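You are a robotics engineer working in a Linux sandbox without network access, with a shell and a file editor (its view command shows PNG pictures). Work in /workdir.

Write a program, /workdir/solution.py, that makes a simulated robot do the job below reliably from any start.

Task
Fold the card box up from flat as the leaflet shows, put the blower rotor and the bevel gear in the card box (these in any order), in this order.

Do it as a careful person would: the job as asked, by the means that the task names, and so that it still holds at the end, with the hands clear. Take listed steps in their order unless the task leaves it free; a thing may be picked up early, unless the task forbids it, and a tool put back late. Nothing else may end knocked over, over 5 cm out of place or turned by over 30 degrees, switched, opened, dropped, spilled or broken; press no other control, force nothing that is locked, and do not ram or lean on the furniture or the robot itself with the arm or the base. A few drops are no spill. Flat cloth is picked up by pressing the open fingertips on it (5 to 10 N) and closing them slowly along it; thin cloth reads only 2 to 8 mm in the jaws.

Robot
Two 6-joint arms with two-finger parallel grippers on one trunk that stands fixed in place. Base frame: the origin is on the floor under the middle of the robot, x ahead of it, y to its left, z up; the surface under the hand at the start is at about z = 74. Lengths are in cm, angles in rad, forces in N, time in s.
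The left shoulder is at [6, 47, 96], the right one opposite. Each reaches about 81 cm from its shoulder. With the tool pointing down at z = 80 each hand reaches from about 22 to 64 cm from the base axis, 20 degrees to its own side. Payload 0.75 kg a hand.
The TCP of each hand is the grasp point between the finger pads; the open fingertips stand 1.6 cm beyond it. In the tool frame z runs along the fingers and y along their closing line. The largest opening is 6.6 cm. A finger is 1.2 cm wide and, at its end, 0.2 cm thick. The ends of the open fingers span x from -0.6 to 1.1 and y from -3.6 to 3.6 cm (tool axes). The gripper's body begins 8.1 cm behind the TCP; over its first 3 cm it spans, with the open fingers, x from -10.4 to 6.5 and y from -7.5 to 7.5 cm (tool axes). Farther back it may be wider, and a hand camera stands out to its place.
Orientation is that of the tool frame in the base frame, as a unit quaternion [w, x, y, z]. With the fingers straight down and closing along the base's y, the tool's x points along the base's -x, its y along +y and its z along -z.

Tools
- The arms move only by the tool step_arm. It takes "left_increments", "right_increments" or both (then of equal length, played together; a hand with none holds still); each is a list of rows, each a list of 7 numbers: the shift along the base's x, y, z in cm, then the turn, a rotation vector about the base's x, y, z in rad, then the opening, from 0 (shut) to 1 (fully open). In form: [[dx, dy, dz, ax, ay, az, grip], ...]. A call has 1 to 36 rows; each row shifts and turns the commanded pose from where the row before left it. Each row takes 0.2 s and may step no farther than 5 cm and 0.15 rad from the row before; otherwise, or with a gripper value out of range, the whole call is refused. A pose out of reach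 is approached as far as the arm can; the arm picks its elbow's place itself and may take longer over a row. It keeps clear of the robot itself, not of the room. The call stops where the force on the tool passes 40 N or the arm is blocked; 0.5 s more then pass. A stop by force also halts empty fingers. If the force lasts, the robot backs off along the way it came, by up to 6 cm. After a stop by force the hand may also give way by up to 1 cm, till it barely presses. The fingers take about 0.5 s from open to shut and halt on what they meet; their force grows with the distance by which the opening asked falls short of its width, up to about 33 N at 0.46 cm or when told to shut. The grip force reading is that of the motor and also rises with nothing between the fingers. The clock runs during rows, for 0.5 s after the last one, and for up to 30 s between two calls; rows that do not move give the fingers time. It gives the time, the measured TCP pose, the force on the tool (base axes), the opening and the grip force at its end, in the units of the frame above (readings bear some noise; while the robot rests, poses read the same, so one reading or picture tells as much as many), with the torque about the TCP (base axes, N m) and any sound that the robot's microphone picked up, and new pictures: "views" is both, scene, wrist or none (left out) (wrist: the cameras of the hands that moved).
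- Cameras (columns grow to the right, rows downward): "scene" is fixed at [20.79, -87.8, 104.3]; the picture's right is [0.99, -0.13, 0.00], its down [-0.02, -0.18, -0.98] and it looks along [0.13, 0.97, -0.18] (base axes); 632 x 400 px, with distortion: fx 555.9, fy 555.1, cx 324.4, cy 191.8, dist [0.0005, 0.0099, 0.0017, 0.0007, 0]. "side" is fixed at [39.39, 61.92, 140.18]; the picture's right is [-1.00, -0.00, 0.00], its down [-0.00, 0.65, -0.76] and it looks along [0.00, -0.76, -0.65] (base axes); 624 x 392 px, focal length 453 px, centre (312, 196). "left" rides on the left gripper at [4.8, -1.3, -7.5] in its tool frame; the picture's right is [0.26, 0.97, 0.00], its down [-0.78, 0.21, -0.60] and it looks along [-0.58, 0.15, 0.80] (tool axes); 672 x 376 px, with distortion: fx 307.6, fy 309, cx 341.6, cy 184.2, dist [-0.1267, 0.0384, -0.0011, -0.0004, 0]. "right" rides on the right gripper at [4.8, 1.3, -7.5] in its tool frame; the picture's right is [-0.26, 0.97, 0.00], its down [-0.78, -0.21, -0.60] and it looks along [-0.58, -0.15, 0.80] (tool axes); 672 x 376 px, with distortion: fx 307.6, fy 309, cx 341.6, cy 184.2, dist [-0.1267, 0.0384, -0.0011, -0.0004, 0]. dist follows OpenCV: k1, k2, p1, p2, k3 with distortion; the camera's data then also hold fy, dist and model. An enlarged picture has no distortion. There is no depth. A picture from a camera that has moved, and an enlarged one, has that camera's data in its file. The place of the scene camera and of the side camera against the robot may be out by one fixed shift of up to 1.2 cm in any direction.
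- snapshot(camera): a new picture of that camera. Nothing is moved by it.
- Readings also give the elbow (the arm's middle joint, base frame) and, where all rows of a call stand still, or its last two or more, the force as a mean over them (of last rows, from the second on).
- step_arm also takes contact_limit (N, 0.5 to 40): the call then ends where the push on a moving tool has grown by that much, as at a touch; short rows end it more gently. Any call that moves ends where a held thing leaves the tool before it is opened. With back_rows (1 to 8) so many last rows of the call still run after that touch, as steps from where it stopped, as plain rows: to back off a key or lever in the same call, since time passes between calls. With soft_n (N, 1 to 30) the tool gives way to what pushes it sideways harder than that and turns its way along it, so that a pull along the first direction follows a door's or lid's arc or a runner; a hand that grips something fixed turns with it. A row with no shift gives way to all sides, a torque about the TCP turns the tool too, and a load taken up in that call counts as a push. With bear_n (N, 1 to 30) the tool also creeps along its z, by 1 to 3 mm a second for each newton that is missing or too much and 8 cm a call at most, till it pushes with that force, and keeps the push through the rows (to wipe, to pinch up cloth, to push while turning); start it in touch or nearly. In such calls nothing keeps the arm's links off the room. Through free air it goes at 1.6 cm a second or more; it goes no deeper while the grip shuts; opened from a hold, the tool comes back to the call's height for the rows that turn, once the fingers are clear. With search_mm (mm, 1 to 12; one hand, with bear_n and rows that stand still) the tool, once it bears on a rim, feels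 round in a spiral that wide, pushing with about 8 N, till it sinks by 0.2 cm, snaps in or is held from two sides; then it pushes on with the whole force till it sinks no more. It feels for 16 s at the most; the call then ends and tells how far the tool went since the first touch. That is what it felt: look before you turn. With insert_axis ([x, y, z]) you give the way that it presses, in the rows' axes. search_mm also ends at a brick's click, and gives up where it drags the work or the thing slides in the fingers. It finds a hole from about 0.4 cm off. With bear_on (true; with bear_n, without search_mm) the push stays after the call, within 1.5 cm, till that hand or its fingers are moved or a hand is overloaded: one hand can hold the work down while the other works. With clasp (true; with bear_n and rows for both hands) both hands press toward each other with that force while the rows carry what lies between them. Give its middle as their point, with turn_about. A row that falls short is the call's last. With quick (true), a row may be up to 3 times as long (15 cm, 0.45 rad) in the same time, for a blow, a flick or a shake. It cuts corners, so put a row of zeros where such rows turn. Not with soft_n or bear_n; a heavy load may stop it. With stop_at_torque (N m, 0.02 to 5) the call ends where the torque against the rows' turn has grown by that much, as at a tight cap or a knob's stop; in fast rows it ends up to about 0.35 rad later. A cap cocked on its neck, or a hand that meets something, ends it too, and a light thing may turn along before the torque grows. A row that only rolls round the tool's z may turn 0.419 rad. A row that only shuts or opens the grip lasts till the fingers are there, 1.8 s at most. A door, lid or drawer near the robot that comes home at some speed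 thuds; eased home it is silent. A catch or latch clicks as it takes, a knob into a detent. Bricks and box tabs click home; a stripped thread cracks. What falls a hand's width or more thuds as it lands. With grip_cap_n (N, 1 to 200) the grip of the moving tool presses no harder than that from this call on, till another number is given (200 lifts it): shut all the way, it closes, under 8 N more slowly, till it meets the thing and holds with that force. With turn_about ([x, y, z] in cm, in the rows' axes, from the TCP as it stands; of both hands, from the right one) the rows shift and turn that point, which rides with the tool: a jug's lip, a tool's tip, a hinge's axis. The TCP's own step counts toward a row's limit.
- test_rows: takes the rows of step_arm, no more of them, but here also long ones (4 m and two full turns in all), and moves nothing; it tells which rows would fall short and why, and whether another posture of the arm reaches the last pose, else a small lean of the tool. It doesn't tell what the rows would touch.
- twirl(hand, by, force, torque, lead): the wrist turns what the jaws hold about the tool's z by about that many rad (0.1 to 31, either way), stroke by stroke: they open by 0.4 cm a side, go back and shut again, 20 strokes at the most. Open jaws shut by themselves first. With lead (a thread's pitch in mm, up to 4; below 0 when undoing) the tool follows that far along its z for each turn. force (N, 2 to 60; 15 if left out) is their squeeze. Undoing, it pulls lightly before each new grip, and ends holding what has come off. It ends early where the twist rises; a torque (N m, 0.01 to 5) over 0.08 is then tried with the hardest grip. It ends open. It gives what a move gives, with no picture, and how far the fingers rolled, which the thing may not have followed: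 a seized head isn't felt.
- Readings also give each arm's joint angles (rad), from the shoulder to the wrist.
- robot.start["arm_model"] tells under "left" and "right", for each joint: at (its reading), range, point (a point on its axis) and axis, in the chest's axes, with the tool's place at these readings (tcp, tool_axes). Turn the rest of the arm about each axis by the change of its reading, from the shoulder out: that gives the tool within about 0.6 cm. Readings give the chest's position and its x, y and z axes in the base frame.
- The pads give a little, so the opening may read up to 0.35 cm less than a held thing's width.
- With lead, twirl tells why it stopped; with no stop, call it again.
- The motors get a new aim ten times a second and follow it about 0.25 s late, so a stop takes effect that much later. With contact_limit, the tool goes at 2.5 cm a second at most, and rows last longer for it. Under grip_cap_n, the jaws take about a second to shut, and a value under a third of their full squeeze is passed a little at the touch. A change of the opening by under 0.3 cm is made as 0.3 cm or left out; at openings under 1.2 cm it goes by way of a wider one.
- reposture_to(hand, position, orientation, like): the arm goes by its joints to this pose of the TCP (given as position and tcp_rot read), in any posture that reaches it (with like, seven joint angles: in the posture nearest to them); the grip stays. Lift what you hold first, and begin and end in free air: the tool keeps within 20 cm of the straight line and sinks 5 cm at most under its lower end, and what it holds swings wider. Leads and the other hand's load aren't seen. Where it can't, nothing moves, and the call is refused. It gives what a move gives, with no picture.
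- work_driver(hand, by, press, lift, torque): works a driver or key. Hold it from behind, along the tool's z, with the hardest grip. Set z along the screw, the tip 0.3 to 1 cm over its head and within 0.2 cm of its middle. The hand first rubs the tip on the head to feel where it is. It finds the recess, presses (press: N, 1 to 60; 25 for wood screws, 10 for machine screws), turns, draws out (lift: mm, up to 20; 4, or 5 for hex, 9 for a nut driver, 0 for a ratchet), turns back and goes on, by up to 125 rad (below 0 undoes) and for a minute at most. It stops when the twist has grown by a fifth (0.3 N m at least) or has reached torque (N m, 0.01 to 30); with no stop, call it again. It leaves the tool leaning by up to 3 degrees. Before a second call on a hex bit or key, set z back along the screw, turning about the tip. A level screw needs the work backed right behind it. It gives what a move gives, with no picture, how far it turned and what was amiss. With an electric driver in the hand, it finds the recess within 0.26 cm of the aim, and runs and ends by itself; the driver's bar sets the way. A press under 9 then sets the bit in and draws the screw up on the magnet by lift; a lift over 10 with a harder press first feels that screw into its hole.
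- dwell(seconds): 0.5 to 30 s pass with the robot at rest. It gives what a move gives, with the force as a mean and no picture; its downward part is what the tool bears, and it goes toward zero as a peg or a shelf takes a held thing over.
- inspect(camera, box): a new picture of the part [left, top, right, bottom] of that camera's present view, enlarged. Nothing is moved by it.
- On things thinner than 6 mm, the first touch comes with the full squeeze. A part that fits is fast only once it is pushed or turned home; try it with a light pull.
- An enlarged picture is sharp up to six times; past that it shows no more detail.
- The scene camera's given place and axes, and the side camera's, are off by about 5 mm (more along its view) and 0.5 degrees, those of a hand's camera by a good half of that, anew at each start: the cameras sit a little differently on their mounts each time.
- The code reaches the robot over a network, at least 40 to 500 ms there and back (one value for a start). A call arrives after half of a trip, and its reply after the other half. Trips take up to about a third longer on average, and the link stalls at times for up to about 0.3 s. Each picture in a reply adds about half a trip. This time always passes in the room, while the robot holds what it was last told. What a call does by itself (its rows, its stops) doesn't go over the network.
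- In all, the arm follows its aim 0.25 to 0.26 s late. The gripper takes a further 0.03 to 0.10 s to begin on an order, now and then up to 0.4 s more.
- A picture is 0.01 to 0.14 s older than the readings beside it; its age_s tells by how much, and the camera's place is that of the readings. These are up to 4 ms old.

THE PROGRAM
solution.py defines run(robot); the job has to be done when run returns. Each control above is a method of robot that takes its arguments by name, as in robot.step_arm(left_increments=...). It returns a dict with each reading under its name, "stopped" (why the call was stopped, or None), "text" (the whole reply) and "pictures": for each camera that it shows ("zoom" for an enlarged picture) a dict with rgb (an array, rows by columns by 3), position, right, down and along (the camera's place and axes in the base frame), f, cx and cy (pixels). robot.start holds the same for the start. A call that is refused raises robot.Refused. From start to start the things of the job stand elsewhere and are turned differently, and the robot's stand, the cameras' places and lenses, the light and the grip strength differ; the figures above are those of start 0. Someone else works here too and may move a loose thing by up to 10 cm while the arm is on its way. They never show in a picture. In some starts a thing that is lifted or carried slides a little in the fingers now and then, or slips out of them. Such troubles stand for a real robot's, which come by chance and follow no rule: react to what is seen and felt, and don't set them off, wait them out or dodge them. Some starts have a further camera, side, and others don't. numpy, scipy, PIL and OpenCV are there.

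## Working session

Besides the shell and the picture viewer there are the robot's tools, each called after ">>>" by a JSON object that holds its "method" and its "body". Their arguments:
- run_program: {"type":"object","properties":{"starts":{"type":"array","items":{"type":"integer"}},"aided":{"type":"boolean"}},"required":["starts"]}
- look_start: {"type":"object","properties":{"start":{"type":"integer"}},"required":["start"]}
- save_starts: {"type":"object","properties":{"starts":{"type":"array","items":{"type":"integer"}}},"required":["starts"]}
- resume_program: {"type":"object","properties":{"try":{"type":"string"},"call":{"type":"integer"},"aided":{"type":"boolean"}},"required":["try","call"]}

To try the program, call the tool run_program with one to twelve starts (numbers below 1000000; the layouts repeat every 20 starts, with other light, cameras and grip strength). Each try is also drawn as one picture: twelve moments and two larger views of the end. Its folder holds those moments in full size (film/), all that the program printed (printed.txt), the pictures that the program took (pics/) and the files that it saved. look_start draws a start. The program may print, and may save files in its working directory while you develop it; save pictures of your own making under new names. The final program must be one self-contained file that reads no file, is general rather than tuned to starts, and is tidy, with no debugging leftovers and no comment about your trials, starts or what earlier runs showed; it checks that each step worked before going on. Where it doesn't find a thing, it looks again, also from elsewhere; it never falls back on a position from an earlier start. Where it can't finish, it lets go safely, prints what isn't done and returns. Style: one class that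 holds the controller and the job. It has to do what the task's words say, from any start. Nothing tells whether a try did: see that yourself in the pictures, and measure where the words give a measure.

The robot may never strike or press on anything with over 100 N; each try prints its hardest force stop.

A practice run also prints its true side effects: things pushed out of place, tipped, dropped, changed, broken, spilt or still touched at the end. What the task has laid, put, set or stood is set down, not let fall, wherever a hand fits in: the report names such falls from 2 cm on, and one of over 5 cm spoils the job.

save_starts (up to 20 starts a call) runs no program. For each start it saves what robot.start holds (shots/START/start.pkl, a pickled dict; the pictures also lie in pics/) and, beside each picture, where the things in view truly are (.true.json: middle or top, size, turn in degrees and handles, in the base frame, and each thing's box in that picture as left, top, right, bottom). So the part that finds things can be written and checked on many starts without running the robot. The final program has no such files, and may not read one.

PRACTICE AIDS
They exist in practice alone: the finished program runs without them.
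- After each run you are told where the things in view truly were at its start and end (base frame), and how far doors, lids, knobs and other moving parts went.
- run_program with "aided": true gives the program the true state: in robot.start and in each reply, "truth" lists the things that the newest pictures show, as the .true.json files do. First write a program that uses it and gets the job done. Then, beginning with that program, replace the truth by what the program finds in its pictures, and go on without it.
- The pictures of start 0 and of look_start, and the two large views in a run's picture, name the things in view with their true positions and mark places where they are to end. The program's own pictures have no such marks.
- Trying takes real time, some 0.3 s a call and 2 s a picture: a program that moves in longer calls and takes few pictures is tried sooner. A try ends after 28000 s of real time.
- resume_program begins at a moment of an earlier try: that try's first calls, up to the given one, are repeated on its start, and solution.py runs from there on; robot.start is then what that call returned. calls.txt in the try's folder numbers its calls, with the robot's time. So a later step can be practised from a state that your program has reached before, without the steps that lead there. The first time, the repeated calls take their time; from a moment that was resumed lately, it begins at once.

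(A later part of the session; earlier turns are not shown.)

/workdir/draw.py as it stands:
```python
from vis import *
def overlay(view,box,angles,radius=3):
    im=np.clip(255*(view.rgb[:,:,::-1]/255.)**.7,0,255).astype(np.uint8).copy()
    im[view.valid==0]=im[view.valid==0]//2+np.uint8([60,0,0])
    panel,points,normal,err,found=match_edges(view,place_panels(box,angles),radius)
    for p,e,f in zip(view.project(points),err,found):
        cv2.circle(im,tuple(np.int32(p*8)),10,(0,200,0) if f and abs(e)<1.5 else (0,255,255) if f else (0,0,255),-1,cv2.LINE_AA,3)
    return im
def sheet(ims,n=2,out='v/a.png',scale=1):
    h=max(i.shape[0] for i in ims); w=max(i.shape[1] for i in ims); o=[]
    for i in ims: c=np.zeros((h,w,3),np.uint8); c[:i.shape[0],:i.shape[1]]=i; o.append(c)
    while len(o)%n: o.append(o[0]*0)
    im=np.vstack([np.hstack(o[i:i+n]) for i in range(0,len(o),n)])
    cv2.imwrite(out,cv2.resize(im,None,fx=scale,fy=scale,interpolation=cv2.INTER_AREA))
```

```bash
cd /workdir; cat ctl.py dbg.py; cat e24.py e26.py; cat last.sh
```

```text
DOWN = np.diag([-1.0, 1.0, -1.0])
JOINTS = [0, 1, 3, 4, 5, 6]
PLAY = np.array([4.5, 11.0, 8.5, 2.5, 2.5, 5.5]) * 1e-3
SAG = np.array([0, 0.62, 0, 0.5, 0.4, 0]) * 1e-3
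GIVE = 1 / np.array([6500, 28000, 16000, 2500, 2500, 1300])
RADII = (40, 30, 20, 14, 10, 6, 4, 3)
MOST_LEAD = np.array([1.1, 1.1, 1.1, 0.022, 0.022, 0.022])


class Trouble(Exception):
    """A step did not work."""


class Control:
    def __init__(self, robot):
        self.robot = robot
        self.reading = robot.start
        self.aim, self.grip, self.offset, self.twist, self.camera, self.doubt = {}, {}, {}, {}, {}, {}
        self.push, self.sense, self.ahead = {}, {}, {}
        self.home = {hand: self.joints(hand) for hand in HANDS}
        self.box, self.angles = np.zeros(3), np.zeros(13)
        for hand, side in zip(HANDS, (-1, 1)):
            self.aim[hand] = self.read(hand)
            self.grip[hand], self.push[hand], self.sense[hand] = 1.0, np.zeros(3), np.zeros(6)
            self.ahead[hand] = self.lead(hand, self.joints(hand))
            self.offset[hand], self.twist[hand], self.doubt[hand] = np.zeros(3), np.eye(3), (0, 0, 0.5, 4, 4, 4)
            view = View(robot.start["pictures"][hand])
            axes = self.read(hand)[1].T @ view.axes
            self.camera[hand] = find_mount(view, np.array([4.8, 1.3 * side, -7.5]), axes, self.opening(hand)), axes

    def note(self, *words):
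        pass

    # ---- Where things are ----

    def read(self, hand):
        return np.array(self.reading[hand + "_position"], float), from_quaternion(self.reading[hand + "_tcp_rot"])

    def corrected(self, hand, pose):
        return pose[0] + pose[1] @ TIP + self.offset[hand], self.twist[hand] @ pose[1]

    def pose(self, hand):
        """The point between the fingertips and the tool's axes, as they truly are."""
        return self.corrected(hand, self.read(hand))

    def target(self, hand):
        """The same for the pose that the hand was last sent to."""
        return self.corrected(hand, self.aim[hand])

    def opening(self, hand):
        return float(self.reading[hand + "_opening"])

    def force(self, hand):
        return np.array(self.reading[hand + "_ft_force"], float)

    def frame(self):
        return turn(EZ, self.box[2])

    def world(self, point):
        return self.frame() @ np.asarray(point, float) + [self.box[0], self.box[1], TABLE]

    def local(self, point):
        return self.frame().T @ (point - [self.box[0], self.box[1], TABLE])

    # ---- Moving ----

    def joints(self, hand):
        return np.array(self.reading[hand + "_joint angles"], float)[JOINTS]

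    def chain(self, hand, joints):
        """The TCP, the tool's axes and the Jacobian at these joint angles."""
        model = self.robot.start["arm_model"][hand]
        rotation, shift = np.array(self.reading["chest axes"]).T, np.array(self.reading["chest position"], float)
        points, axes = [], []
        for k, angle in zip(JOINTS, joints):
            point, axis = np.array(model["point"][k]), unit(model["axis"][k])
            points.append(rotation @ point + shift)
            axes.append(rotation @ axis)
            r = from_rotvec(axis * (angle - model["at"][k]))
            shift, rotation = shift + rotation @ (point - r @ point), rotation @ r
        position = rotation @ model["tcp"] + shift
        return position, rotation @ np.transpose(model["tool_axes"]), np.c_[np.cross(axes, position - points), axes].T

    def solve(self, hand, joints, position, axes, rounds=2):
        for _ in range(rounds):
            now, now_axes, jacobian = self.chain(hand, joints)
            weighted = jacobian * [[1], [1], [1], [20], [20], [20]]
            miss = np.r_[position - now, 20 * rotvec(axes @ now_axes.T)]
            joints = joints + np.clip(np.linalg.solve(weighted.T @ weighted + 0.5 * np.eye(6), weighted.T @ miss), -0.4, 0.4)
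        return joints

    def reaches(self, hand, point, axes, margin=0.04):
        """Whether the arm can take this pose with its joints inside their ranges and the elbow still bent."""
        axes = self.twist[hand].T @ axes
        position = point - self.offset[hand] - axes @ TIP
        joints = self.home[hand]
        start, start_axes, _ = self.chain(hand, joints)
        swing = rotvec(axes @ start_axes.T)
        for t in np.linspace(1 / 8, 1, 8):
            joints = self.solve(hand, joints, start + (position - start) * t, from_rotvec(swing * t) @ start_axes, 3)
        low, high = np.array(self.robot.start["arm_model"][hand]["range"])[JOINTS].T
        return (np.linalg.norm(self.chain(hand, joints)[0] - position) < 0.1
                and (joints > low + margin).all() and (joints < high - margin).all())

    def lead(self, hand, joints):
        """How far the command must lie from a pose, given the joints' friction and sag and the wanted push."""
        position, axes, jacobian = self.chain(hand, joints)
        load = jacobian.T @ np.r_[self.push[hand], np.cross(axes @ TIP, self.push[hand])]
        ahead, ahead_axes, _ = self.chain(hand, joints + PLAY * self.sense[hand] + SAG * jacobian[2] + GIVE * load)
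        return np.r_[ahead - position, rotvec(ahead_axes @ axes.T)]

    def rows(self, hand, path):
        """Command rows that take a hand along a list of (TCP, tool axes, grip, push)."""
        position, axes = self.aim[hand]
        joints = self.solve(hand, self.joints(hand), position, axes)
        rows = []
        for next_position, next_axes, self.grip[hand], self.push[hand] in path:
            before, joints = joints, self.solve(hand, joints, next_position, next_axes)
            self.sense[hand] = np.clip(self.sense[hand] + (joints - before) / 0.0015, -1, 1)
            lead = self.ahead[hand] + np.clip(self.lead(hand, joints) - self.ahead[hand], -MOST_LEAD, MOST_LEAD)
            swing = from_rotvec(lead[3:]) @ next_axes @ axes.T @ from_rotvec(-self.ahead[hand][3:])
            shift = next_position - position + lead[:3] - self.ahead[hand][:3]
            rows.append([*map(float, shift), *map(float, rotvec(swing)), self.grip[hand]])
            position, axes, self.ahead[hand] = next_position, next_axes, lead
        self.aim[hand] = position, axes
        return rows

    def move(self, speed=3.0, spin=0.11, rebase=True, **ways):
        """Send hands through lists of (fingertip point, tool axes, grip, push); None or nothing keeps what was."""
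        options = {k: ways.pop(k) for k in list(ways) if k not in HANDS}
        paths = {hand: [] for hand in ways}
        state = {hand: (*self.target(hand), self.grip[hand], self.push[hand]) for hand in ways}
        for leg in range(max(map(len, ways.values()))):
            goals = {hand: [old if new is None else new for old, new in itertools.zip_longest(state[hand], way[min(leg, len(way) - 1)])]
                     for hand, way in ways.items()}
            swings = {hand: rotvec(goals[hand][1] @ state[hand][1].T) for hand in ways}
            count = max(math.ceil(max(np.linalg.norm(goals[hand][0] - state[hand][0]) / speed, np.linalg.norm(swings[hand]) / spin,
                                      np.linalg.norm(goals[hand][3] - state[hand][3]) / 6, 1)) for hand in ways)
            for hand, t in itertools.product(ways, np.arange(1, count + 1) / count):
                (point, axes, _, push), goal = state[hand], goals[hand]
                axes = self.twist[hand].T @ from_rotvec(swings[hand] * t) @ axes
                position = point + (goal[0] - point) * t - self.offset[hand] - axes @ TIP
                paths[hand].append((position, axes, float(np.clip(goal[2], 0, 1)), push + (goal[3] - push) * t))
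            state = goals
        for first in range(0, max(map(len, paths.values())), 36):
            rows = {hand + "_increments": self.rows(hand, path[first:first + 36]) for hand, path in paths.items()}
            self.reading = self.robot.step_arm(**rows, **options)
            self.heard(self.reading)
            if self.reading["stopped"]:
                for hand in HANDS:
                    self.push[hand], self.aim[hand] = np.zeros(3), self.read(hand)
                    self.ahead[hand] = self.lead(hand, self.joints(hand))
                raise Trouble("a move was stopped")
        if rebase:
            for hand in ways:
                self.aim[hand] = self.read(hand)
        if max(map(float, re.findall(r"short by ([0-9.]+) cm", self.reading["text"])), default=0) > 1:
            raise Trouble("a pose was out of reach")

    def anchor(self, hand, axes=1):
        """Take the place where a pressing hand has stuck as its aim, along these axes. Returns how far off it was."""
        miss = (self.pose(hand)[0] - self.target(hand)[0]) * axes
        self.aim[hand] = self.aim[hand][0] + miss, self.aim[hand][1]
        self.ahead[hand] = self.ahead[hand] - np.r_[miss, 0, 0, 0]
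        return np.linalg.norm(miss)

    def heard(self, reply):
        pass

    def go(self, hand, point=None, axes=None, grip=None, push=None, **options):
        return self.move(**{hand: [(point, axes, grip, push)]}, **options)

    def nudge(self, hand, shift, **options):
        return self.go(hand, self.target(hand)[0] + shift, **options)

    def settle(self, hand, point, axes, tolerance=0.15, tries=3):
        """Go to a pose in free air, and correct what is left."""
        for _ in range(tries):
            now, now_axes = self.pose(hand)
            if np.linalg.norm(point - now) < tolerance and np.linalg.norm(rotvec(axes @ now_axes.T)) < 0.01:
                return
            self.go(hand, point, axes)

    # ---- Looking ----

    def hand_view(self, hand, picture=None):
        view = View(picture or self.robot.snapshot(camera=hand)["pictures"][hand])
        point, axes = self.pose(hand)
        view.mount(hand, point - axes @ TIP, axes, *self.camera[hand], self.opening(hand))
        return view

    def look(self, hand, box_sd=(0.7, 0.7, 2), loose=None, guesses=({},)):
        """Update the box's pose, the loose hinges' angles and the hand's own error from its camera.

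        Each guess names other angles that hinges may have; the one that suits the picture best is kept.
        """
        self.offset[hand] = self.offset[hand] / 2
        seen = self.hand_view(hand)
        angle_sd = np.zeros(13)
        angle_sd[list(loose or {})] = list((loose or {}).values())
        self.before_fit(seen, box_sd, angle_sd)
        fits = []
        for guess in guesses:
            view, angles = copy.copy(seen), self.angles.copy()
            angles[list(guess)] = list(guess.values())
            box, angles, _, share, count = fit_box([view], self.box, angles, box_sd, angle_sd, [self.doubt[hand]], RADII)
            fits.append((*mismatch(view, box, angles), count, box, angles, view))
        wrong, _, count, self.box, self.angles, view = min(fits, key=lambda fit: fit[0] + fit[1])
        self.offset[hand] = self.offset[hand] + view.pivot - seen.pivot
        self.twist[hand] = view.axes @ seen.axes.T @ self.twist[hand]
        self.doubt[hand] = (0, 0, 0.25, 1, 1, 0.5)
        self.after_fit(view, [fit[:3] for fit in fits])


import pickle, traceback
np.set_printoptions(precision=2,suppress=True,linewidth=200)
_log=open('log.txt','w')
def log(*a):
    _log.write(' '.join(('%.2f'%b if isinstance(b,float) else str(b)) for b in a)+'\n'); _log.flush()
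NAMES=['card box','front wall','back wall','right front ear','left front ear','right back ear','left back ear','right outer wall','right wall top','right inner wall','left outer wall','left wall top','left inner wall']
SHORT='b F B rf lf rb lb Ro Rt Ri Lo Lt Li'.split()
def overlay(view,box,angles,radius=3):
    im=np.clip(255*(view.rgb[:,:,::-1]/255.)**.7,0,255).astype(np.uint8).copy()
    panel,points,normal,err,found=match_edges(view,place_panels(box,angles),radius)
    for p,e,f in zip(view.project(points),err,found):
        cv2.circle(im,tuple(np.int32(p*8)),8,(0,200,0) if f and abs(e)<1.5 else (0,255,255) if f else (0,0,255),-1,cv2.LINE_AA,3)
    return im
class Dbg(Control):
    def __init__(s,robot):
        s.T={}; s.n=0; s.heard(robot.start); Control.__init__(s,robot)
    def heard(s,r):
        for t in r.get('truth') or []: s.T[t['name'].replace('card box ','')]=t
        odd=[l for l in r['text'].split('\n') if l and not l.startswith(('time_s','left_','right_','chest','left joints','right joints','stops so far')) and 'it has an f' not in l]
        if odd and r is not getattr(getattr(s,'robot',None),'start',r): log('  #',odd)
    def note(s,*w): log(*w)
    def tbox(s): b=s.T['card box']; return np.array([*b['centre'][:2],b['yaw']+90])
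    def tang(s): return np.array([0]+[s.T[n]['now'] if n in s.T else np.nan for n in NAMES[1:]])
    def cheat(s,box=True):
        if box: s.box=s.tbox()
        a=s.tang(); s.angles=np.where(np.isnan(a),s.angles,a)
    def ang(s):
        if not s.T: return ''
        return ' '.join(f'{n}{a:.0f}' for n,a in zip(SHORT,s.tang()) if abs(a)>=.5)+f" box{s.tbox()} t{s.T['card box']['tilt']}"
    def show(s,h,tag=''):
        p,R=s.pose(h); z=s.frame().T@R[:,2]
        log(tag,f"t{s.reading['time_s']:.0f}",h[0],s.local(p),'lean %.1f %.1f'%tuple(np.degrees(np.arctan2(-z[:2],-z[2]))),'F',(s.frame().T@s.force(h)).round(),'op %.1f/%.0f'%(s.opening(h),s.reading[h+'_grasp_force']),'|',s.ang())
    def before_fit(s,view,box_sd,angle_sd):
        s.n+=1
        pickle.dump(dict(K=view.K,eye=view.eye,axes=view.axes,pivot=view.pivot,hand=view.hand,rgb=view.rgb.astype(np.uint8),valid=view.valid,box=s.box,angles=s.angles,box_sd=box_sd,angle_sd=angle_sd,truth=(s.tbox(),s.tang()) if s.T else None),open(f'look{s.n:03d}.pkl','wb'))
    def after_fit(s,view,fits):
        h=view.hand
        log(f' look{s.n}',h[0],' '.join('%.0f+%.0f/%d'%(1000*f[0],1000*f[1],f[2]) for f in fits),'box',s.box,'d',s.offset[h],'w',np.degrees(rotvec(s.twist[h])).round(1),' '.join(f'{n}{a:.0f}' for n,a in zip(SHORT,s.angles) if abs(a)>=.5))
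        cv2.imwrite(f'fit{s.n:03d}.jpg',overlay(view,s.box,s.angles))
    def zoom(s,cam,p,r=12):
        c=s.robot.start['pictures'].get(cam) or CAMS[cam]
        d=np.array(p)-c['position']; z=d@c['along']; u=c['cx']+c['f']*(d@c['right'])/z; v=c['cy']+c['f']*(d@c['down'])/z
        H,W=c['rgb'].shape[:2]; h=min(c['f']*r/z,H/2-1); w=h*W/H; u=np.clip(u,w,W-w); v=np.clip(v,h,H-h)
        q=s.robot.inspect(camera=cam,box=[int(u-w),int(v-h),int(u+w),int(v+h)]); s.heard(q); s.n+=1
        cv2.imwrite(f'fit{s.n:03d}.jpg',np.clip(255*(q['pictures']['zoom']['rgb'][:,:,::-1]/255.)**.7,0,255).astype(np.uint8))
    def hz(s,h,box=(150,60,560,290)):
        q=s.robot.inspect(camera=h,box=list(box)); s.heard(q); s.n+=1
        cv2.imwrite(f'fit{s.n:03d}.jpg',np.clip(255*(q['pictures']['zoom']['rgb'][:,:,::-1]/255.)**.6,0,255).astype(np.uint8))
    def mark(s,name):
        d={k:v for k,v in s.__dict__.items() if k!='robot'}; d['reading']={k:v for k,v in s.reading.items() if k!='pictures'}
        pickle.dump((d,s.robot.calls,{k:v for k,v in s.robot.start.items() if k!='pictures'},{c:{k:(v if k!='rgb' else np.zeros(v.shape[:2]+(0,))) for k,v in p.items()} for c,p in s.robot.start['pictures'].items()}),open(f'state_{name}.pkl','wb')); log('MARK',name,'call',s.robot.calls)
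class Counted:
    def __init__(s,robot): s.r=robot; s.calls=0; s.start=robot.start; s.Refused=robot.Refused
    def __getattr__(s,n):
        def f(**k): s.calls+=1; return getattr(s.r,n)(**k)
        return f
def begin(cls,robot):
    if 'STATE' not in globals(): return cls(robot)
    import base64,zlib
    d,robot.calls,start,pics=pickle.loads(zlib.decompress(base64.b64decode(STATE))); robot.start=dict(start,pictures=pics)
    x=cls.__new__(cls); x.__dict__.update(d); x.robot=robot; x.n=0; return x
def run(robot):
    try: run_(Counted(robot))
    except Exception: log(traceback.format_exc()[-700:])
def run_(robot):
    x=begin(Job,robot); x.cheat(); CY=17
    x.slide([32,CY,0]); x.mark('a')
    for side in (1,-1):
        x.hold('right',[(0.5*side,-13.5)],grip=1)
        if side<0: x.withdraw('left'); x.drag([37.5,CY,0],'right')
        x.open_wall(side)
        x.travel('left',x.world([6*side,0,10]),x.target('left')[1],1)
        x.hold('right',[(-1.2*side,-9.2)])
        x.raise_wall(side); x.mark('w%d'%side)
        x.withdraw('left',12)
    x.fold_ear(-1,1); x.fold_ear(1,1); x.mark('e1')
    x.withdraw('right'); x.hold('left',[(0,3)],16,22,grip=1)
    x.fold_ear(-1,-1); x.drag([32,CY,0],'left'); x.fold_ear(1,-1); x.mark('e2')
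    x.open_flap(-1); x.raise_flap(-1); x.mark('f1')
    x.withdraw('right',32); x.drag([32,7,0],'left')
    x.roll_flap(-1); x.mark('r1')
def run_(robot):
    x=begin(Job,robot); CY=17; x.cheat(); x.ease('left'); x.clamp('left')
    x.open_flap(-1); x.crease_flap(-1); x.mark('f1')
    x.withdraw('right',32); x.shift('left',[32,10,0]); x.mark('f2')
    x.roll_flap(-1); x.mark('r1')
#!/bin/bash
# last.sh [cols] [scale] [picture numbers...]
cd /workdir; date; d=${D:-$(ls -d runs/* | tail -1)}; echo $d; cat $d/log.txt | cut -c1-220 | tail -${N:-90}
python3 - $d $@ <<'P'
import sys,glob,cv2,numpy as np
from draw import sheet
d=sys.argv[1]; n=int(sys.argv[2]) if len(sys.argv)>2 else 2; sc=float(sys.argv[3]) if len(sys.argv)>3 else 1
fs=sorted(glob.glob(d+'/fit*.jpg'))
if len(sys.argv)>4: fs=[f for f in fs if int(f[-7:-4]) in map(int,sys.argv[4:])]
ims=[cv2.putText(cv2.imread(f),f[-7:-4],(3,20),0,.7,(255,255,0),2) for f in fs[-12:]]
sheet(ims or [np.zeros((9,9,3),np.uint8)],n,scale=sc)
P
```

```bash
cd /workdir; cat vis.py
```

```text
import copy
import itertools
import math
import re

import cv2
import numpy as np
from scipy.ndimage import map_coordinates
from scipy.spatial.transform import Rotation

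TABLE = 74.0
HALF_CARD = 0.15
TIP = np.array([0.37, 0.0, 1.6])
OPEN = 6.6
HANDS = ("left", "right")
EX, EY, EZ = np.eye(3)


def turn(axis, degrees):
    return Rotation.from_rotvec(np.multiply(axis, math.radians(degrees))).as_matrix()


def rotvec(matrix):
    return Rotation.from_matrix(matrix).as_rotvec()


def from_rotvec(vector):
    return Rotation.from_rotvec(vector).as_matrix()


def from_quaternion(q):
    return Rotation.from_quat([q[1], q[2], q[3], q[0]]).as_matrix()


def unit(v):
    v = np.asarray(v, float)
    return v / np.maximum(np.linalg.norm(v, axis=-1, keepdims=True), 1e-9)


# ---- The blank. Its frame: x across, y along, z up from the table. ----

def wall(side):
    return 1 + (side > 0)


def ear(side, end):
    return 3 + 2 * (side > 0) + (end > 0)


def outer(end):
    return 7 + 3 * (end > 0)


def build_panels():
    """Each panel: parent, hinge point, hinge axis, convex outline, which edges are cut."""
    panels = [None] * 13

    def add(index, parent, pivot, axis, outline, cut, sx=1, sy=1):
        points = np.array([(x * sx, y * sy, HALF_CARD) for x, y in outline])
        panels[index] = (parent, np.array([*pivot, HALF_CARD]), np.array(axis, float), points, cut)

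    add(0, -1, (0, 0), EZ, [(-6.65, -10.8), (6.65, -10.8), (6.65, 10.8), (-6.65, 10.8)], ())
    for s in (-1, 1):
        add(wall(s), 0, (6.65 * s, 0), -s * EY, [(6.65, -10.5), (12.9, -10.5), (12.9, 10.5), (6.65, 10.5)], (1,), s)
        for e in (-1, 1):
            outline = [(6.95, 10.5), (12.72, 10.5), (12.45, 14.2), (11.15, 16.63), (7.3, 16.63), (6.95, 16.3)]
            add(ear(s, e), wall(s), (0, 10.5 * e), e * EX, outline, (1, 2, 3, 4, 5), s, e)
        strips = ((10.8, 17.1, 6.73, 6.73), (17.1, 17.8, 6.33, 6.3), (17.8, 23.77, 6.3, 6.02))
        for k, (near, far, w0, w1) in enumerate(strips):
            add(outer(s) + k, outer(s) + k - 1 if k else 0, (0, near * s), s * EX,
                [(-w0, near), (w0, near), (w1, far), (-w1, far)], (1, 2, 3) if k == 2 else (1, 3), 1, s)
    return panels


PANELS = build_panels()
SLOTS = [np.array([3.47 * s, 10.155 * e]) for s in (-1, 1) for e in (-1, 1)]
SLOT_HALF = np.array([1.39, 0.225])


def build_outline():
    """Bounding planes of every panel, and points spread along all their edges."""
    planes, rim = [], []
    for index, (_, _, _, points, cut) in enumerate(PANELS):
        rows = [(*EZ, 2 * HALF_CARD, 1), (*-EZ, 0, 1)]
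        for k, (a, b) in enumerate(zip(points, np.roll(points, -1, 0))):
            along = unit(b - a)
            out = np.cross(along, EZ)
            out *= np.sign(out @ (a - points.mean(0)))
            rows.append((*out, out @ a + (0 if k in cut else 0.1), 2 if k in cut else 1))
            count = int(np.linalg.norm(b - a) / 0.55)
            for t in (np.arange(count) + 0.5) / max(count, 1):
                p = a + (b - a) * t
                if not (abs(p[1]) > 23.7 and 1.9 < abs(p[0]) < 5):
                    rim += [(index, *(p + face * HALF_CARD * EZ), *along) for face in (-1, 1)]
        planes.append(np.array(rows))
    for slot in SLOTS:
        for s in (-1, 1):
            rim += [(0, slot[0] + x, slot[1] + s * SLOT_HALF[1], 2 * HALF_CARD, *EX) for x in (-0.9, -0.3, 0.3, 0.9)]
            rim.append((0, slot[0] + s * SLOT_HALF[0], slot[1], 2 * HALF_CARD, *EY))
    rim = np.array(rim)
    return planes, rim[:, 0].astype(int), rim[:, 1:4], rim[:, 4:]


PLANES, RIM_PANEL, RIM_POINT, RIM_ALONG = build_outline()
CARRIES = np.eye(13, dtype=bool)
for _child in range(1, 13):
    CARRIES[:, _child] |= CARRIES[:, PANELS[_child][0]]


def place_panels(box, angles):
    """Rotation and shift of each panel for a box pose (x, y, heading) and hinge angles, in degrees."""
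    rotations, shifts = [turn(EZ, box[2])], [np.array([box[0], box[1], TABLE])]
    for (parent, pivot, axis, _, _), angle in zip(PANELS[1:], angles[1:]):
        r = turn(axis, angle)
        shifts.append(shifts[parent] + rotations[parent] @ (pivot - r @ pivot))
        rotations.append(rotations[parent] @ r)
    return np.array(rotations), np.array(shifts)


def cast(placed, eye, rays):
    """What each ray meets first (0 nothing, 1 a card face, 2 a cut edge), how far along it, and on which panel."""
    label, depth, panel = np.zeros(len(rays), int), np.full(len(rays), np.inf), np.full(len(rays), -1)
    for index, (r, t, planes) in enumerate(zip(*placed, PLANES)):
        start, way = (eye - t) @ r, rays @ r
        slope = way @ planes[:, :3].T
        reach = (planes[:, 3] - planes[:, :3] @ start) / np.where(abs(slope) < 1e-9, 1e-9, slope)
        entries = np.where(slope < 0, reach, -np.inf)
        enter, leave = entries.max(1), np.where(slope >= 0, reach, np.inf).min(1)
        hit = (enter < leave) & (enter > 0) & (enter < depth)
        if index == 0:
            spot = (start + way * np.where(hit, enter, 0)[:, None])[:, :2]
            hit &= ~(abs(abs(spot) - SLOTS[-1]) < SLOT_HALF).all(1)
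        label[hit], depth[hit], panel[hit] = planes[entries.argmax(1), 4][hit], enter[hit], index
    return label, depth, panel


# ---- Pictures ----

def finger_edges(opening):
    edges = []
    for s in (-1, 1):
        y = s * opening / 2
        edges += [((-0.12, y, 1.6), (0.86, y, 1.6)), ((-0.12, y, 1.6), (-1.27, y + 0.28 * s, -1.9)),
                  ((0.86, y + 0.08 * s, 1.6), (1.49, y + 1.31 * s, -1.4))]
    return np.array(edges)


def sample(image, points):
    return map_coordinates(image, [points[..., 1], points[..., 0]], order=1, mode="nearest")


class View:
    """An undistorted picture with its camera."""

    def __init__(self, picture):
        self.K = np.array([[picture["f"], 0, picture["cx"]],
                           [0, picture.get("fy", picture["f"]), picture["cy"]], [0, 0, 1.0]])
        rgb = np.ascontiguousarray(picture["rgb"], np.uint8)
        if picture.get("dist") is not None:
            rgb = cv2.undistort(rgb, self.K, np.array(picture["dist"], float))
        self.rgb = cv2.GaussianBlur(rgb.astype(np.float32), (0, 0), 0.7)
        self.eye = np.array(picture["position"], float)
        u, _, vt = np.linalg.svd(np.c_[picture["right"], picture["down"], picture["along"]])
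        self.axes = u @ vt
        self.pivot, self.hand = self.eye, None
        self.valid = np.zeros(rgb.shape[:2], np.uint8)
        self.valid[2:-2, 2:-2] = 1
        red, green, blue = self.rgb.transpose(2, 0, 1)
        self.warm = np.maximum(red - blue, 0)
        self.tint = (red - blue) / (red + blue + 12)
        self.light = self.rgb.mean(2)
        self.card = (self.tint > 0.19) & (red > 45) & (green > 0.62 * red) & (green < 0.95 * red)
        self.bare = (self.tint < 0.16) & (self.light > 50)

    def project(self, points):
        q = (points - self.eye) @ self.axes @ self.K.T
        return q[..., :2] / np.maximum(q[..., 2:], 1e-3)

    def rays(self, pixels):
        return np.concatenate([pixels, np.ones_like(pixels[..., :1])], -1) @ (self.axes @ np.linalg.inv(self.K)).T

    def usable(self, pixels):
        u, v = np.round(np.clip(pixels, -1, 1e4)).astype(int).T
        height, width = self.valid.shape
        return self.valid[np.clip(v, 0, height - 1), np.clip(u, 0, width - 1)].T > 0

    def shift(self, offset, rotation):
        r = from_rotvec(rotation)
        self.eye, self.axes = self.pivot + offset + r @ (self.eye - self.pivot), r @ self.axes
        self.pivot = self.pivot + offset

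    def mount(self, hand, position, rotation, eye, axes, opening):
        """Put the camera on a hand at this pose, and blank out that hand's fingers."""
        self.eye, self.axes = eye, axes
        for s in (-1, 1):
            corners = [(x, s * (opening / 2 + y), z) for x, y, z in
                       ((-0.2, 0, 1.65), (0.95, 0, 1.65), (0.95, 0.2, 1.65), (-2.2, 0.2, -4.5), (2.25, 0.2, -4.5),
                        (2.25, 2.75, -4.5), (1.6, 1.5, -1.4), (0, 4.5, -4.5), (-2.4, 0.2, -7), (1.5, 0.2, -7), (1, 5, -7))]
            hull = cv2.convexHull(np.int32(np.clip(self.project(np.array(corners)), -5000, 5000)))
            cv2.fillConvexPoly(self.valid, hull, 0)
            cv2.polylines(self.valid, [hull], True, 0, 5)
        self.hand, self.pivot = hand, position + rotation @ TIP
        self.eye, self.axes = position + rotation @ eye, rotation @ axes


def find_mount(view, eye, axes, opening):
    """The hand camera's true place in the tool frame, from where the fingertips show."""
    light = cv2.GaussianBlur(np.minimum(view.rgb.max(2), 110), (0, 0), 0.7)
    grid = np.array(list(itertools.product(range(-6, 7), repeat=3)))
    for step in (0.12, 0.025):
        eyes = eye + grid * step
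        q = (finger_edges(opening) - eyes[:, None, None]) @ axes @ view.K.T
        q = q[..., :2] / q[..., 2:]
        a, b = q[:, :, 0], q[:, :, 1]
        normal = unit((b - a)[..., ::-1] * [1, -1])
        middle = q.reshape(len(eyes), 2, 6, 2).mean(2).repeat(3, 1)
        normal = 1.2 * (normal * np.sign((((a + b) / 2 - middle) * normal).sum(-1, keepdims=True)))[:, :, None]
        points = a[:, :, None] + (b - a)[:, :, None] * np.linspace(0.1, 0.9, 8)[:, None]
        eye = eyes[(sample(light, points + normal) - sample(light, points - normal)).mean((1, 2)).argmax()]
    return eye


def match_edges(view, placed, radius):
    """Pair the model's visible card borders with borders in the picture, up to `radius` pixels away."""
    r, t = placed[0][RIM_PANEL], placed[1][RIM_PANEL]
    points = np.einsum("nij,nj->ni", r, RIM_POINT) + t
    pixels = view.project(points)
    along = unit(view.project(points + 0.05 * np.einsum("nij,nj->ni", r, RIM_ALONG)) - pixels)
    keep = np.flatnonzero(view.usable(pixels) & ((points - view.eye) @ view.axes[:, 2] > 3))
    points, pixels, along = points[keep], pixels[keep], along[keep]
    normal = along[:, ::-1] * [1, -1]
    seen = cast(placed, view.eye, points - view.eye)[1] > 1 - 0.25 / np.linalg.norm(points - view.eye, axis=1)
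    sides = np.array([cast(placed, view.eye, view.rays(pixels + d * normal))[0] == 1 for d in (-2, -0.4, 0.4, 1.1, 2, -1.1)])
    ahead, behind = sides[[2, 3, 4]], sides[[1, 5, 0]]
    forward, backward = behind.all(0) & ~ahead[:2].any(0), ahead.all(0) & ~behind[:2].any(0)
    normal[backward] *= -1
    chosen = seen & (forward | backward)
    if radius > 6:
        chosen &= cast(placed, view.eye, view.rays(pixels + 0.5 * min(radius, 20) * normal))[0] == 0
    keep, points, pixels, along, normal = keep[chosen], points[chosen], pixels[chosen], along[chosen], normal[chosen]
    steps = np.arange(-radius - 3, radius + 3.1, 0.5)
    line = pixels[:, None] + normal[:, None] * steps[:, None]
    warm, tint = (sum(sample(image, line + k * along[:, None]) for k in (-2, 0, 2)) / 3 for image in (view.warm, view.tint))
    inside, beyond = (warm[:, 2:-10] + warm[:, 4:-8]) / 2, (warm[:, 8:-4] + warm[:, 9:-3]) / 2
    usable = view.usable(line)
    strength = (inside - beyond) / (inside + beyond + 15) * (tint[:, 2:-10] > 0.18) * usable[:, :-12] * usable[:, 12:]
    steps = steps[6:-6]
    slope = (warm[:, 5:-7] - warm[:, 7:-5]) / (inside + beyond + 15)
    score = np.where(strength > 0.12, np.minimum(strength, 0.3) + slope, 0) * np.exp(-0.5 * (steps / radius) ** 2)
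    best = score.argmax(1) if len(score) else np.zeros(0, int)
    found = score[np.arange(len(best)), best] > 0
    return RIM_PANEL[keep], points, normal, steps[best], found


def fit_box(views, box, angles, box_sd, angle_sd, view_sd, radii=(16, 10, 6, 4, 3)):
    """Refine box pose, hinge angles and camera poses from the card's borders. The views are shifted in place.

    Returns the pose, the angles, the angles' uncertainty, the share of borders that fit and their number.
    """
    box, angles = np.array(box, float), np.array(angles, float)
    sd = np.concatenate([box_sd, angle_sd[1:], *view_sd]).astype(float)
    moved = np.zeros(len(sd))
    for radius in radii:
        placed = place_panels(box, angles)
        jacobians, errors, expected = [], [], 0
        for k, view in enumerate(views):
            panel, points, normal, error, found = match_edges(view, placed, radius)
            expected += len(found)
            panel, points, normal, error = panel[found], points[found], normal[found], error[found]
            pixels = view.project(points)
            pull = np.stack([((view.project(points + 0.01 * e) - pixels) * normal).sum(1) / 0.01 for e in np.eye(3)], 1)
            jacobian = np.zeros((len(points), len(sd)))
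            jacobian[:, :2] = pull[:, :2]
            for j, (_, pivot, axis, _, _) in enumerate(PANELS):
                lever = points - (placed[0][j] @ pivot + placed[1][j])
                jacobian[:, 2 + j] = np.cross(lever, pull) @ (placed[0][j] @ axis) * CARRIES[j, panel] * math.radians(1)
            jacobian[:, 15 + 6 * k:21 + 6 * k] = -np.c_[pull, np.cross(points - view.pivot, pull) * math.radians(1)]
            jacobians.append(jacobian * sd)
            errors.append(error)
        jacobian, error = np.vstack(jacobians), np.concatenate(errors)
        step = np.zeros(len(sd))
        for scale in (radius, radius / 2, radius / 3.5, radius / 3.5):
            weight = 1 / (1 + ((error - jacobian @ step) / scale) ** 2) ** 2 / (3 + radius / 2)
            normal_matrix = jacobian.T @ (jacobian * weight[:, None]) + np.eye(len(sd))
            step = np.linalg.solve(normal_matrix, jacobian.T @ (weight * error) - moved)
        moved += step
        change = step * sd
        box += change[:3]
        angles[1:] += change[3:15]
        for k, view in enumerate(views):
            view.shift(change[15 + 6 * k:18 + 6 * k], np.radians(change[18 + 6 * k:21 + 6 * k]))
    good = int((abs(error - jacobian @ step) < 1.5).sum())
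    spread = np.sqrt(np.diag(np.linalg.inv(normal_matrix))) * sd
    return box, angles, spread[2:15], good / max(expected, 1), good


def mismatch(view, box, angles):
    """How far the model is from explaining the picture: the share of the outline that is off, and that of uneven shading."""
    height, width = view.valid.shape
    v, u = np.mgrid[2:height:4, 2:width:4].reshape(2, -1)
    rays = view.rays(np.c_[u, v].astype(float))
    ground = view.eye + rays * ((TABLE - view.eye[2]) / np.minimum(rays[:, 2:], -1e-3))
    near = (abs((ground[:, :2] - box[:2]) @ turn(EZ, box[2])[:2, :2]) < [16, 28]).all(1)
    label, _, panel = cast(place_panels(box, angles), view.eye, rays)
    card, bare = (mask[v, u] & (view.valid[v, u] > 0) for mask in (view.card, view.bare))
    wrong = (card & near & (label == 0)).sum() + (bare & (label == 1)).sum()
    uneven = 0.0
    for index in range(13):
        on = card & (panel == index)
        if on.sum() > 5:
            shade = np.log(view.light[v[on], u[on]])
            uneven += np.minimum(((shade - np.median(shade)) / 0.4) ** 2, 1).sum()
    total = (card & (near | (label > 0))).sum() + 20
    return (wrong + 20) / total, uneven / total


def search_box(views, angles, xs, ys, headings):
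    """The box poses of this grid that put the most of the model on card-coloured pixels, best first."""
    rotations, shifts = place_panels((0, 0, 0), angles)
    points = np.einsum("nij,nj->ni", rotations[RIM_PANEL], RIM_POINT) + shifts[RIM_PANEL]
    middles = np.array([r @ panel[3].mean(0) + t for r, t, panel in zip(rotations, shifts, PANELS)])
    points = (points + 0.6 * unit(middles[RIM_PANEL] - points))[::5]
    grid = np.array([(x, y, 0) for x in xs for y in ys])
    found = []
    for heading in headings:
        score = np.zeros(len(grid))
        for view in views:
            worth = (view.card - 1.5 * view.bare) * view.valid
            u, v = np.clip(view.project(grid[:, None] + points @ turn(EZ, heading).T), 0, np.array(worth.shape[::-1]) - 1).astype(int).T
            score += worth[v, u].sum(0)
        found.append((score.max(), *grid[score.argmax(), :2], heading))
    return np.array(sorted(found, reverse=True))[:, 1:]
```

```bash
cd /workdir; D=runs/055_start10 N=70 ./last.sh 3 0.8; ls v | head -50; cat shots/10/pics/000_side.true.json | head -c 3500
```

```text
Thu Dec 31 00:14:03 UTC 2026
runs/055_start10
clamp [  0.    0.  -21.6] t205 l [-1.4   3.83  0.18] lean 2.2 15.2 F [-2.  0. 23.] op 6.5/0 | F64 B67 rf74 lf73 rb71 lb69 box[31.9 16.9  3. ] t0
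axes right (0, 0, -9)
 look1 r 19+159/32 box [31.59 17.21  3.32] d [ 0.    0.   -0.02] w [-1.   2.1 -2.1] F64 B67 rf74 lf73 rb71 lb69
   miss [ 0.04 -0.6  -0.02] [-2. -8.  9.] [  0.04 -21.11   0.38] F64 B67 rf74 lf73 rb71 lb69 box[31.9 16.9  3. ] t0
   miss [-0.09 -0.24  0.02] [ -2. -11.   9.] [ -0.09 -20.75   0.42] F64 B67 rf74 lf73 rb71 lb69 box[31.9 16.9  3. ] t0
   miss [-0.12  0.02 -0.05] [ -9. -24.  15.] [ -0.12 -20.49   0.35] F64 B67 rf74 lf73 rb71 lb69 box[31.9 16.9  3. ] t0
   miss [-0.1   0.02 -0.06] [ -7. -20.  17.] [ -0.1  -20.49   0.34] F64 B67 rf74 lf73 rb71 lb69 box[31.9 16.9  3. ] t0
   miss [-0.07  0.02 -0.04] [ -4. -19.  18.] [ -0.07 -20.49   0.36] F64 B67 rf74 lf73 rb71 lb69 box[31.9 16.9  3. ] t0
   miss [-0.05  0.02 -0.02] [ -4. -21.  18.] [ -0.05 -20.49   0.39] F64 B67 rf74 lf73 rb71 lb69 box[31.9 16.9  3. ] t0
   miss [-0.05  0.02 -0.25] [ -5. -19.   6.] [ -0.05 -20.48   0.42] F64 B67 rf74 lf73 rb71 lb69 box[31.9 16.9  3. ] t0
   miss [ 0.18  0.32 -0.53] [ -3. -17.  -3.] [  0.18 -20.17   0.52] F64 B67 rf74 lf72 rb71 lb68 Ro0 box[32.1 17.3  3. ] t0
   miss [ 0.17  0.3  -0.8 ] [ -0. -13.  -5.] [  0.17 -20.16   0.77] F64 B67 rf74 lf72 rb71 lb68 Ro2 box[32.1 17.3  3. ] t0
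   miss [ 0.2   0.26 -0.68] [ -2. -15.  -4.] [  0.2  -20.12   1.53] F64 B67 rf74 lf72 rb71 lb68 Ro4 Rt1 box[32.1 17.3  3. ] t0
   miss [ 0.19  0.39 -0.43] [ -2. -14.  -0.] [  0.19 -19.87   2.54] F64 B67 rf74 lf72 rb71 lb68 Rt9 Ri10 box[32.1 17.3  3. ] t0
   miss [ 0.18  0.64 -0.09] [ -2. -14.   0.] [  0.18 -19.44   3.64] F64 B67 rf74 lf72 rb71 lb68 Rt14 Ri15 box[32.1 17.3  3. ] t0
   miss [0.15 1.34 0.57] [-0. -9.  1.] [  0.15 -18.51   5.04] F64 B67 rf74 lf72 rb71 lb68 Rt14 Ri30 box[32.1 17.3  3. ] t0
   miss [0.04 1.5  0.35] [ 2. -5. -1.] [  0.04 -18.09   5.55] F64 B67 rf74 lf72 rb71 lb68 Rt14 Ri35 box[32.1 17.3  3. ] t0
   miss [-1.43  2.44  0.27] [ 0.  1. -3.] [ -1.43 -16.84   6.19] F64 B67 rf74 lf72 rb71 lb68 Rt-2 Ri12 box[32.1 17.2  3. ] t0
   miss [-1.4   2.29  0.16] [ 0.  0. -3.] [ -1.4  -16.64   6.77] F64 B67 rf74 lf72 rb71 lb68 Rt-2 Ri12 box[32.1 17.2  3. ] t0
   miss [-1.21  2.15  0.25] [ 1. -1. -3.] [ -1.21 -16.39   7.53] F64 B67 rf74 lf72 rb71 lb68 Rt-2 Ri12 box[32.1 17.2  3. ] t0
up t231 r [ -1.21 -16.39   7.53] lean -0.3 -11.8 F [ 1. -1. -3.] op 6.6/0 | F64 B67 rf74 lf72 rb71 lb68 Rt-2 Ri12 box[32.1 17.2  3. ] t0
 look2 r 20+177/26 20+178/26 box [31.59 17.49  3.91] d [0.   0.   0.03] w [-0.8  2.  -2.1] F64 B67 rf74 lf73 rb71 lb69 Ro3 Rt4 Ri1
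scooped t232 r [ -0.33 -22.24   7.23] lean 0.1 -9.2 F [ 4.  5. -3.] op 6.6/0 | F64 B67 rf74 lf72 rb71 lb68 Rt-2 Ri12 box[32.1 17.2  3. ] t0
axes right (0, 0, -14)
 look3 r 19+158/42 box [31.88 17.41  3.61] d [0.   0.   0.05] w [-0.8  2.1 -2. ] F64 B67 rf74 lf73 rb71 lb69 Ro1 Rt6 Ri3
   miss [ 0.37 -0.59  0.18] [-2. -8. -0.] [  0.37 -20.19   2.14] F64 B67 rf74 lf72 rb71 lb68 Rt1 Ri16 box[32.1 17.2  3. ] t0
   miss [0.62 0.3  0.83] [ 0. -2. -3.] [  0.62 -17.86   5.51] F64 B67 rf74 lf72 rb71 lb68 Ro8 Rt11 Ri32 box[32.1 17.2  3. ] t0
   miss [0.51 0.45 1.08] [-4. -9.  1.] [  0.51 -15.07   7.92] F64 B67 rf74 lf72 rb71 lb68 Ro21 Rt15 Ri40 box[32.1 17.2  3. ] t0
   miss [0.48 0.52 1.13] [-3. -9.  1.] [  0.48 -12.96   8.84] F64 B67 rf74 lf72 rb71 lb68 Ro29 Rt17 Ri55 box[32.1 17.2  3. ] t0
   miss [0.49 0.48 1.08] [ -2. -10.   1.] [  0.49 -10.97   9.53] F64 B67 rf74 lf72 rb71 lb68 Ro44 Rt17 Ri61 box[32.1 17.2  3. ] t0
   miss [0.4  0.5  1.09] [ -4. -10.   2.] [ 0.4  -8.97  9.85] F64 B66 rf74 lf72 rb74 lb68 Ro59 Rt16 Ri61 box[32.1 17.2  3. ] t0
   miss [0.4  0.5  1.03] [ -4. -11.   2.] [ 0.4  -6.7   9.64] F64 B66 rf81 lf72 rb81 lb68 Ro72 Rt16 Ri62 box[32.1 17.2  3. ] t0
   miss [0.44 0.51 1.  ] [ -4. -11.   1.] [ 0.44 -5.6   9.31] F64 B66 rf84 lf72 rb85 lb68 Ro79 Rt16 Ri62 box[32.1 17.2  3. ] t0
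eased t250 r [  0.38 -15.18   8.5 ] lean 0.1 -14.5 F [ 5.  7. -2.] op 6.5/0 | F64 B66 rf74 lf72 rb71 lb68 Ro36 Rt5 Ri35 box[32.1 17.2  3. ] t0
 look4 r 381+331/31 43+353/27 22+322/58 box [32.12 17.3   3.71] d [0.   0.   0.02] w [-1.5  1.5 -2. ] F64 B67 rf74 lf73 rb71 lb69 Ro35 Rt25 Ri15
creased t252 r [  0.11 -14.93  13.95] lean -0.7 -13.9 F [ 0.  0. -3.] op 6.5/0 | F64 B66 rf74 lf72 rb71 lb68 Ro36 Rt5 Ri35 box[32.1 17.2  3. ] t0
MARK f1 call 165
slid [32.   10.    3.71] t261 l [-1.04  2.84  0.16] lean 1.9 15.5 F [-1.  1.  6.] op 6.6/0 | F64 B66 rf74 lf72 rb71 lb68 Ro34 Rt5 Ri35 box[32.4  9.5  3. ] t0
clamp [  0.   0. -21.] t266 l [-0.87  2.73  0.15] lean 2.2 15.1 F [-3.  2. 24.] op 6.5/0 | F64 B66 rf74 lf72 rb71 lb68 Ro34 Rt5 Ri35 box[32.4  9.4  3. ] t0
MARK f2 call 171
axes right (0, 0, -5)
 look5 r 15+252/49 box [32.27  9.36  3.26] d [ 0.    0.   -0.05] w [-2.1  1.3 -2. ] F64 B67 rf74 lf73 rb71 lb69 Ro35 Rt24 Ri15
roll (60, 70) t276 r [  0.04 -13.27   9.59] lean -0.8 -6.5 F [-3. -8.  2.] op 5.4/0 | F64 B66 rf75 lf72 rb76 lb68 Ro63 Rt10 Ri58 box[32.4  9.4  3. ] t0
     miss [0.04 0.67 0.22]
roll (78, 88) t278 r [  0.06 -10.     7.88] lean -0.1 -5.3 F [-4. -7.  2.] op 5.4/0 | F64 B66 rf83 lf72 rb84 lb68 Ro77 Rt14 Ri73 box[32.4  9.4  3. ] t0
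     miss [0.06 0.33 0.11]
roll (88, 102) t280 r [ 0.08 -8.32  6.85] lean -0.3 -5.9 F [-5. -5.  7.] op 5.5/0 | F64 B66 rf104 lf72 rb97 lb68 Ro89 Rt12 Ri77 box[32.4  9.4  3. ] t0
     miss [0.08 0.65 0.86]
roll (88, 124) t282 r [ 0.12 -7.71  6.5 ] lean -1.1 -7.6 F [ 2.  8. 16.] op 5.1/3 | F65 B67 rf111 lf72 rb103 lb68 Ro93 Rt8 Ri81 box[32.4  9.4  3. ] t0
     miss [0.12 1.49 2.16]
roll (88, 140) t284 r [ 0.11 -7.59  6.4 ] lean -1.4 -8.1 F [ 1. 11. 22.] op 4.7/13 | F66 B68 rf113 lf72 rb105 lb68 Ro95 Rt3 Ri86 box[32.4  9.4  3. ] t0
     miss [0.11 1.95 3.07]
MARK roll-1 call 185
pinch t286 r [ 0.16 -7.63  6.31] lean -1.6 -8.2 F [-4. -0. 26.] op 3.9/22 | F68 B69 rf120 lf72 rb112 lb68 Ro98 Rt2 Ri86 box[32.4  9.4  3. ] t0
pinch t287 r [ 0.26 -8.03  6.49] lean -1.8 -8.5 F [-1.  3. 19.] op 3.0/27 | F68 B69 rf120 lf72 rb112 lb68 Ro98 Rt2 Ri86 box[32.4  9.4  3. ] t0
pinch t288 r [ 0.23 -8.15  6.51] lean -2.4 -9.4 F [-0.  4. 18.] op 2.8/33 | F68 B69 rf120 lf72 rb111 lb68 Ro98 Ri89 box[32.4  9.4  3. ] t0
shut t290 r [ 0.25 -8.15  6.5 ] lean -2.2 -9.4 F [-7. -5. 32.] op 2.7/19 | F68 B69 rf120 lf72 rb112 lb68 Ro98 Rt1 Ri88 box[32.4  9.4  3. ] t0
off t292 r [  0.29 -10.22  10.17] lean -0.3 -5.1 F [ 1.  2. -3.] op 6.6/0 | F67 B69 rf75 lf72 rb74 lb68 Ro55 Rt5 Ri50 box[32.4  9.4  3. ] t0
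MARK r1 call 192
a.png
b.png
d1.png
lay.png
s1.png
s2.png
{"time_s": 0.0, "things": [{"name": "card box", "centre": [35.0, 14.2, 74.1], "size": [21.6, 13.3, 0.3], "yaw": -90.0, "tilt": 0, "foot_top_z": [74.0, 74.3], "box": [304, 215, 424, 277]}, {"name": "blower rotor", "centre": [31.6, -16.5, 75.7], "size": [4.4, 4.4, 2.6], "yaw": -112.0, "tilt": 0, "foot_top_z": [74.4, 77.0], "box": [191, 223, 216, 249]}, {"name": "card box inside", "top": [35.4, 14.2, 74.3], "size": [17.2, 10.6], "yaw": -90.0}, {"name": "bevel gear", "centre": [39.0, -19.6, 75.6], "size": [4.1, 4.1, 2.4], "yaw": -112.0, "tilt": 0, "foot_top_z": [74.4, 76.8], "box": [171, 260, 197, 283]}, {"name": "card box left back ear", "centre": [44.8, 27.6, 74.1], "handles": [[44.4, 30.1, 74.1]], "moves": "turns", "axis": [1.0, 0.0, 0.0], "pivot": [44.9, 24.7, 74.1], "now": 0.0, "shut_open": [90.0, 0.0], "box": [423, 268, 462, 297]}, {"name": "card box left outer wall", "centre": [35.1, 28.2, 74.1], "moves": "turns", "axis": [1.0, 0.0, 0.0], "pivot": [35.1, 25.0, 74.1], "now": 0.0, "shut_open": [90.0, 0.0], "box": [408, 213, 458, 269]}, {"name": "card box left wall top", "centre": [35.1, 31.7, 74.1], "moves": "turns", "axis": [1.0, 0.0, 0.0], "pivot": [35.1, 31.3, 74.1], "now": 0.0, "shut_open": [90.0, 0.0], "box": [438, 214, 460, 265]}, {"name": "card box back wall", "centre": [44.9, 14.2, 74.1], "moves": "turns", "axis": [0.0, -1.0, 0.0], "pivot": [41.7, 14.2, 74.1], "now": 0.0, "shut_open": [90.0, 0.0], "box": [311, 268, 432, 307]}, {"name": "card box left inner wall", "centre": [35.1, 35.1, 74.1], "handles": [[35.1, 37.4, 74.1]], "moves": "turns", "axis": [1.0, 0.0, 0.0], "pivot": [35.1, 32.0, 74.1], "now": 0.0, "shut_open": [90.0, 0.0], "box": [442, 213, 491, 265]}, {"name": "card box right inner wall", "centre":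 [35.0, -6.7, 74.1], "handles": [[35.0, -9.1, 74.1]], "moves": "turns", "axis": [-1.0, 0.0, 0.0], "pivot": [35.0, -3.6, 74.1], "now": 0.0, "shut_open": [90.0, 0.0], "box": [237, 225, 271, 279]}, {"name": "order tray", "centre": [35.3, -18.0, 74.6], "size": [9.0, 18.0, 1.2], "yaw": -112.0, "tilt": 0, "foot_top_z": [74.0, 75.2], "box": [149, 215, 236, 302]}, {"name": "card box right wall top", "centre": [35.0, -3.3, 74.1], "moves": "turns", "axis": [-1.0, 0.0, 0.0], "pivot": [35.0, -2.9, 74.1], "now": 0.0, "shut_open": [90.0, 0.0], "box": [270, 225, 275, 278]}, {"name": "card box right outer wall", "centre": [35.0, 0.2, 74.1], "moves": "turns", "axis": [-1.0, 0.0, 0.0], "pivot": [35.0, 3.4, 74.1], "now": 0.0, "shut_open": [90.0, 0.0], "box": [272, 221, 309, 280]}, {"name": "card box left front ear", "centre": [25.4, 27.7, 74.1], "handles": [[25.8, 30.1, 74.1]], "moves": "turns", "axis": [1.0, 0.0, 0.0], "pivot": [25.2, 24.7, 74.1], "now": 0.0, "shut_open": [90.0, 0.0], "box": [400, 194, 435, 215]}, {"name": "card box right front ear", "centre": [25.3, 0.7, 74.1], "handles": [[25.7, -1.7, 74.1]], "moves": "turns", "axis": [-1.0, 0.0, 0.0], "pivot": [25.2, 3.7, 74.1], "now": 0.0, "shut_open": [90.0, 0.0], "box": [274, 200, 305, 223]}, {"name": "card box right back ear", "centre": [44.7, 0.7, 74.1], "handles": [[44.3, -1.8, 74.1]], "moves": "turns", "axis": [-1.0, 0.0, 0.0], "pivot": [44.9, 3.7, 74.1], "now": 0.0, "shut_open": [90.0, 0.0], "box": [277, 278, 314, 306]}]}
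```

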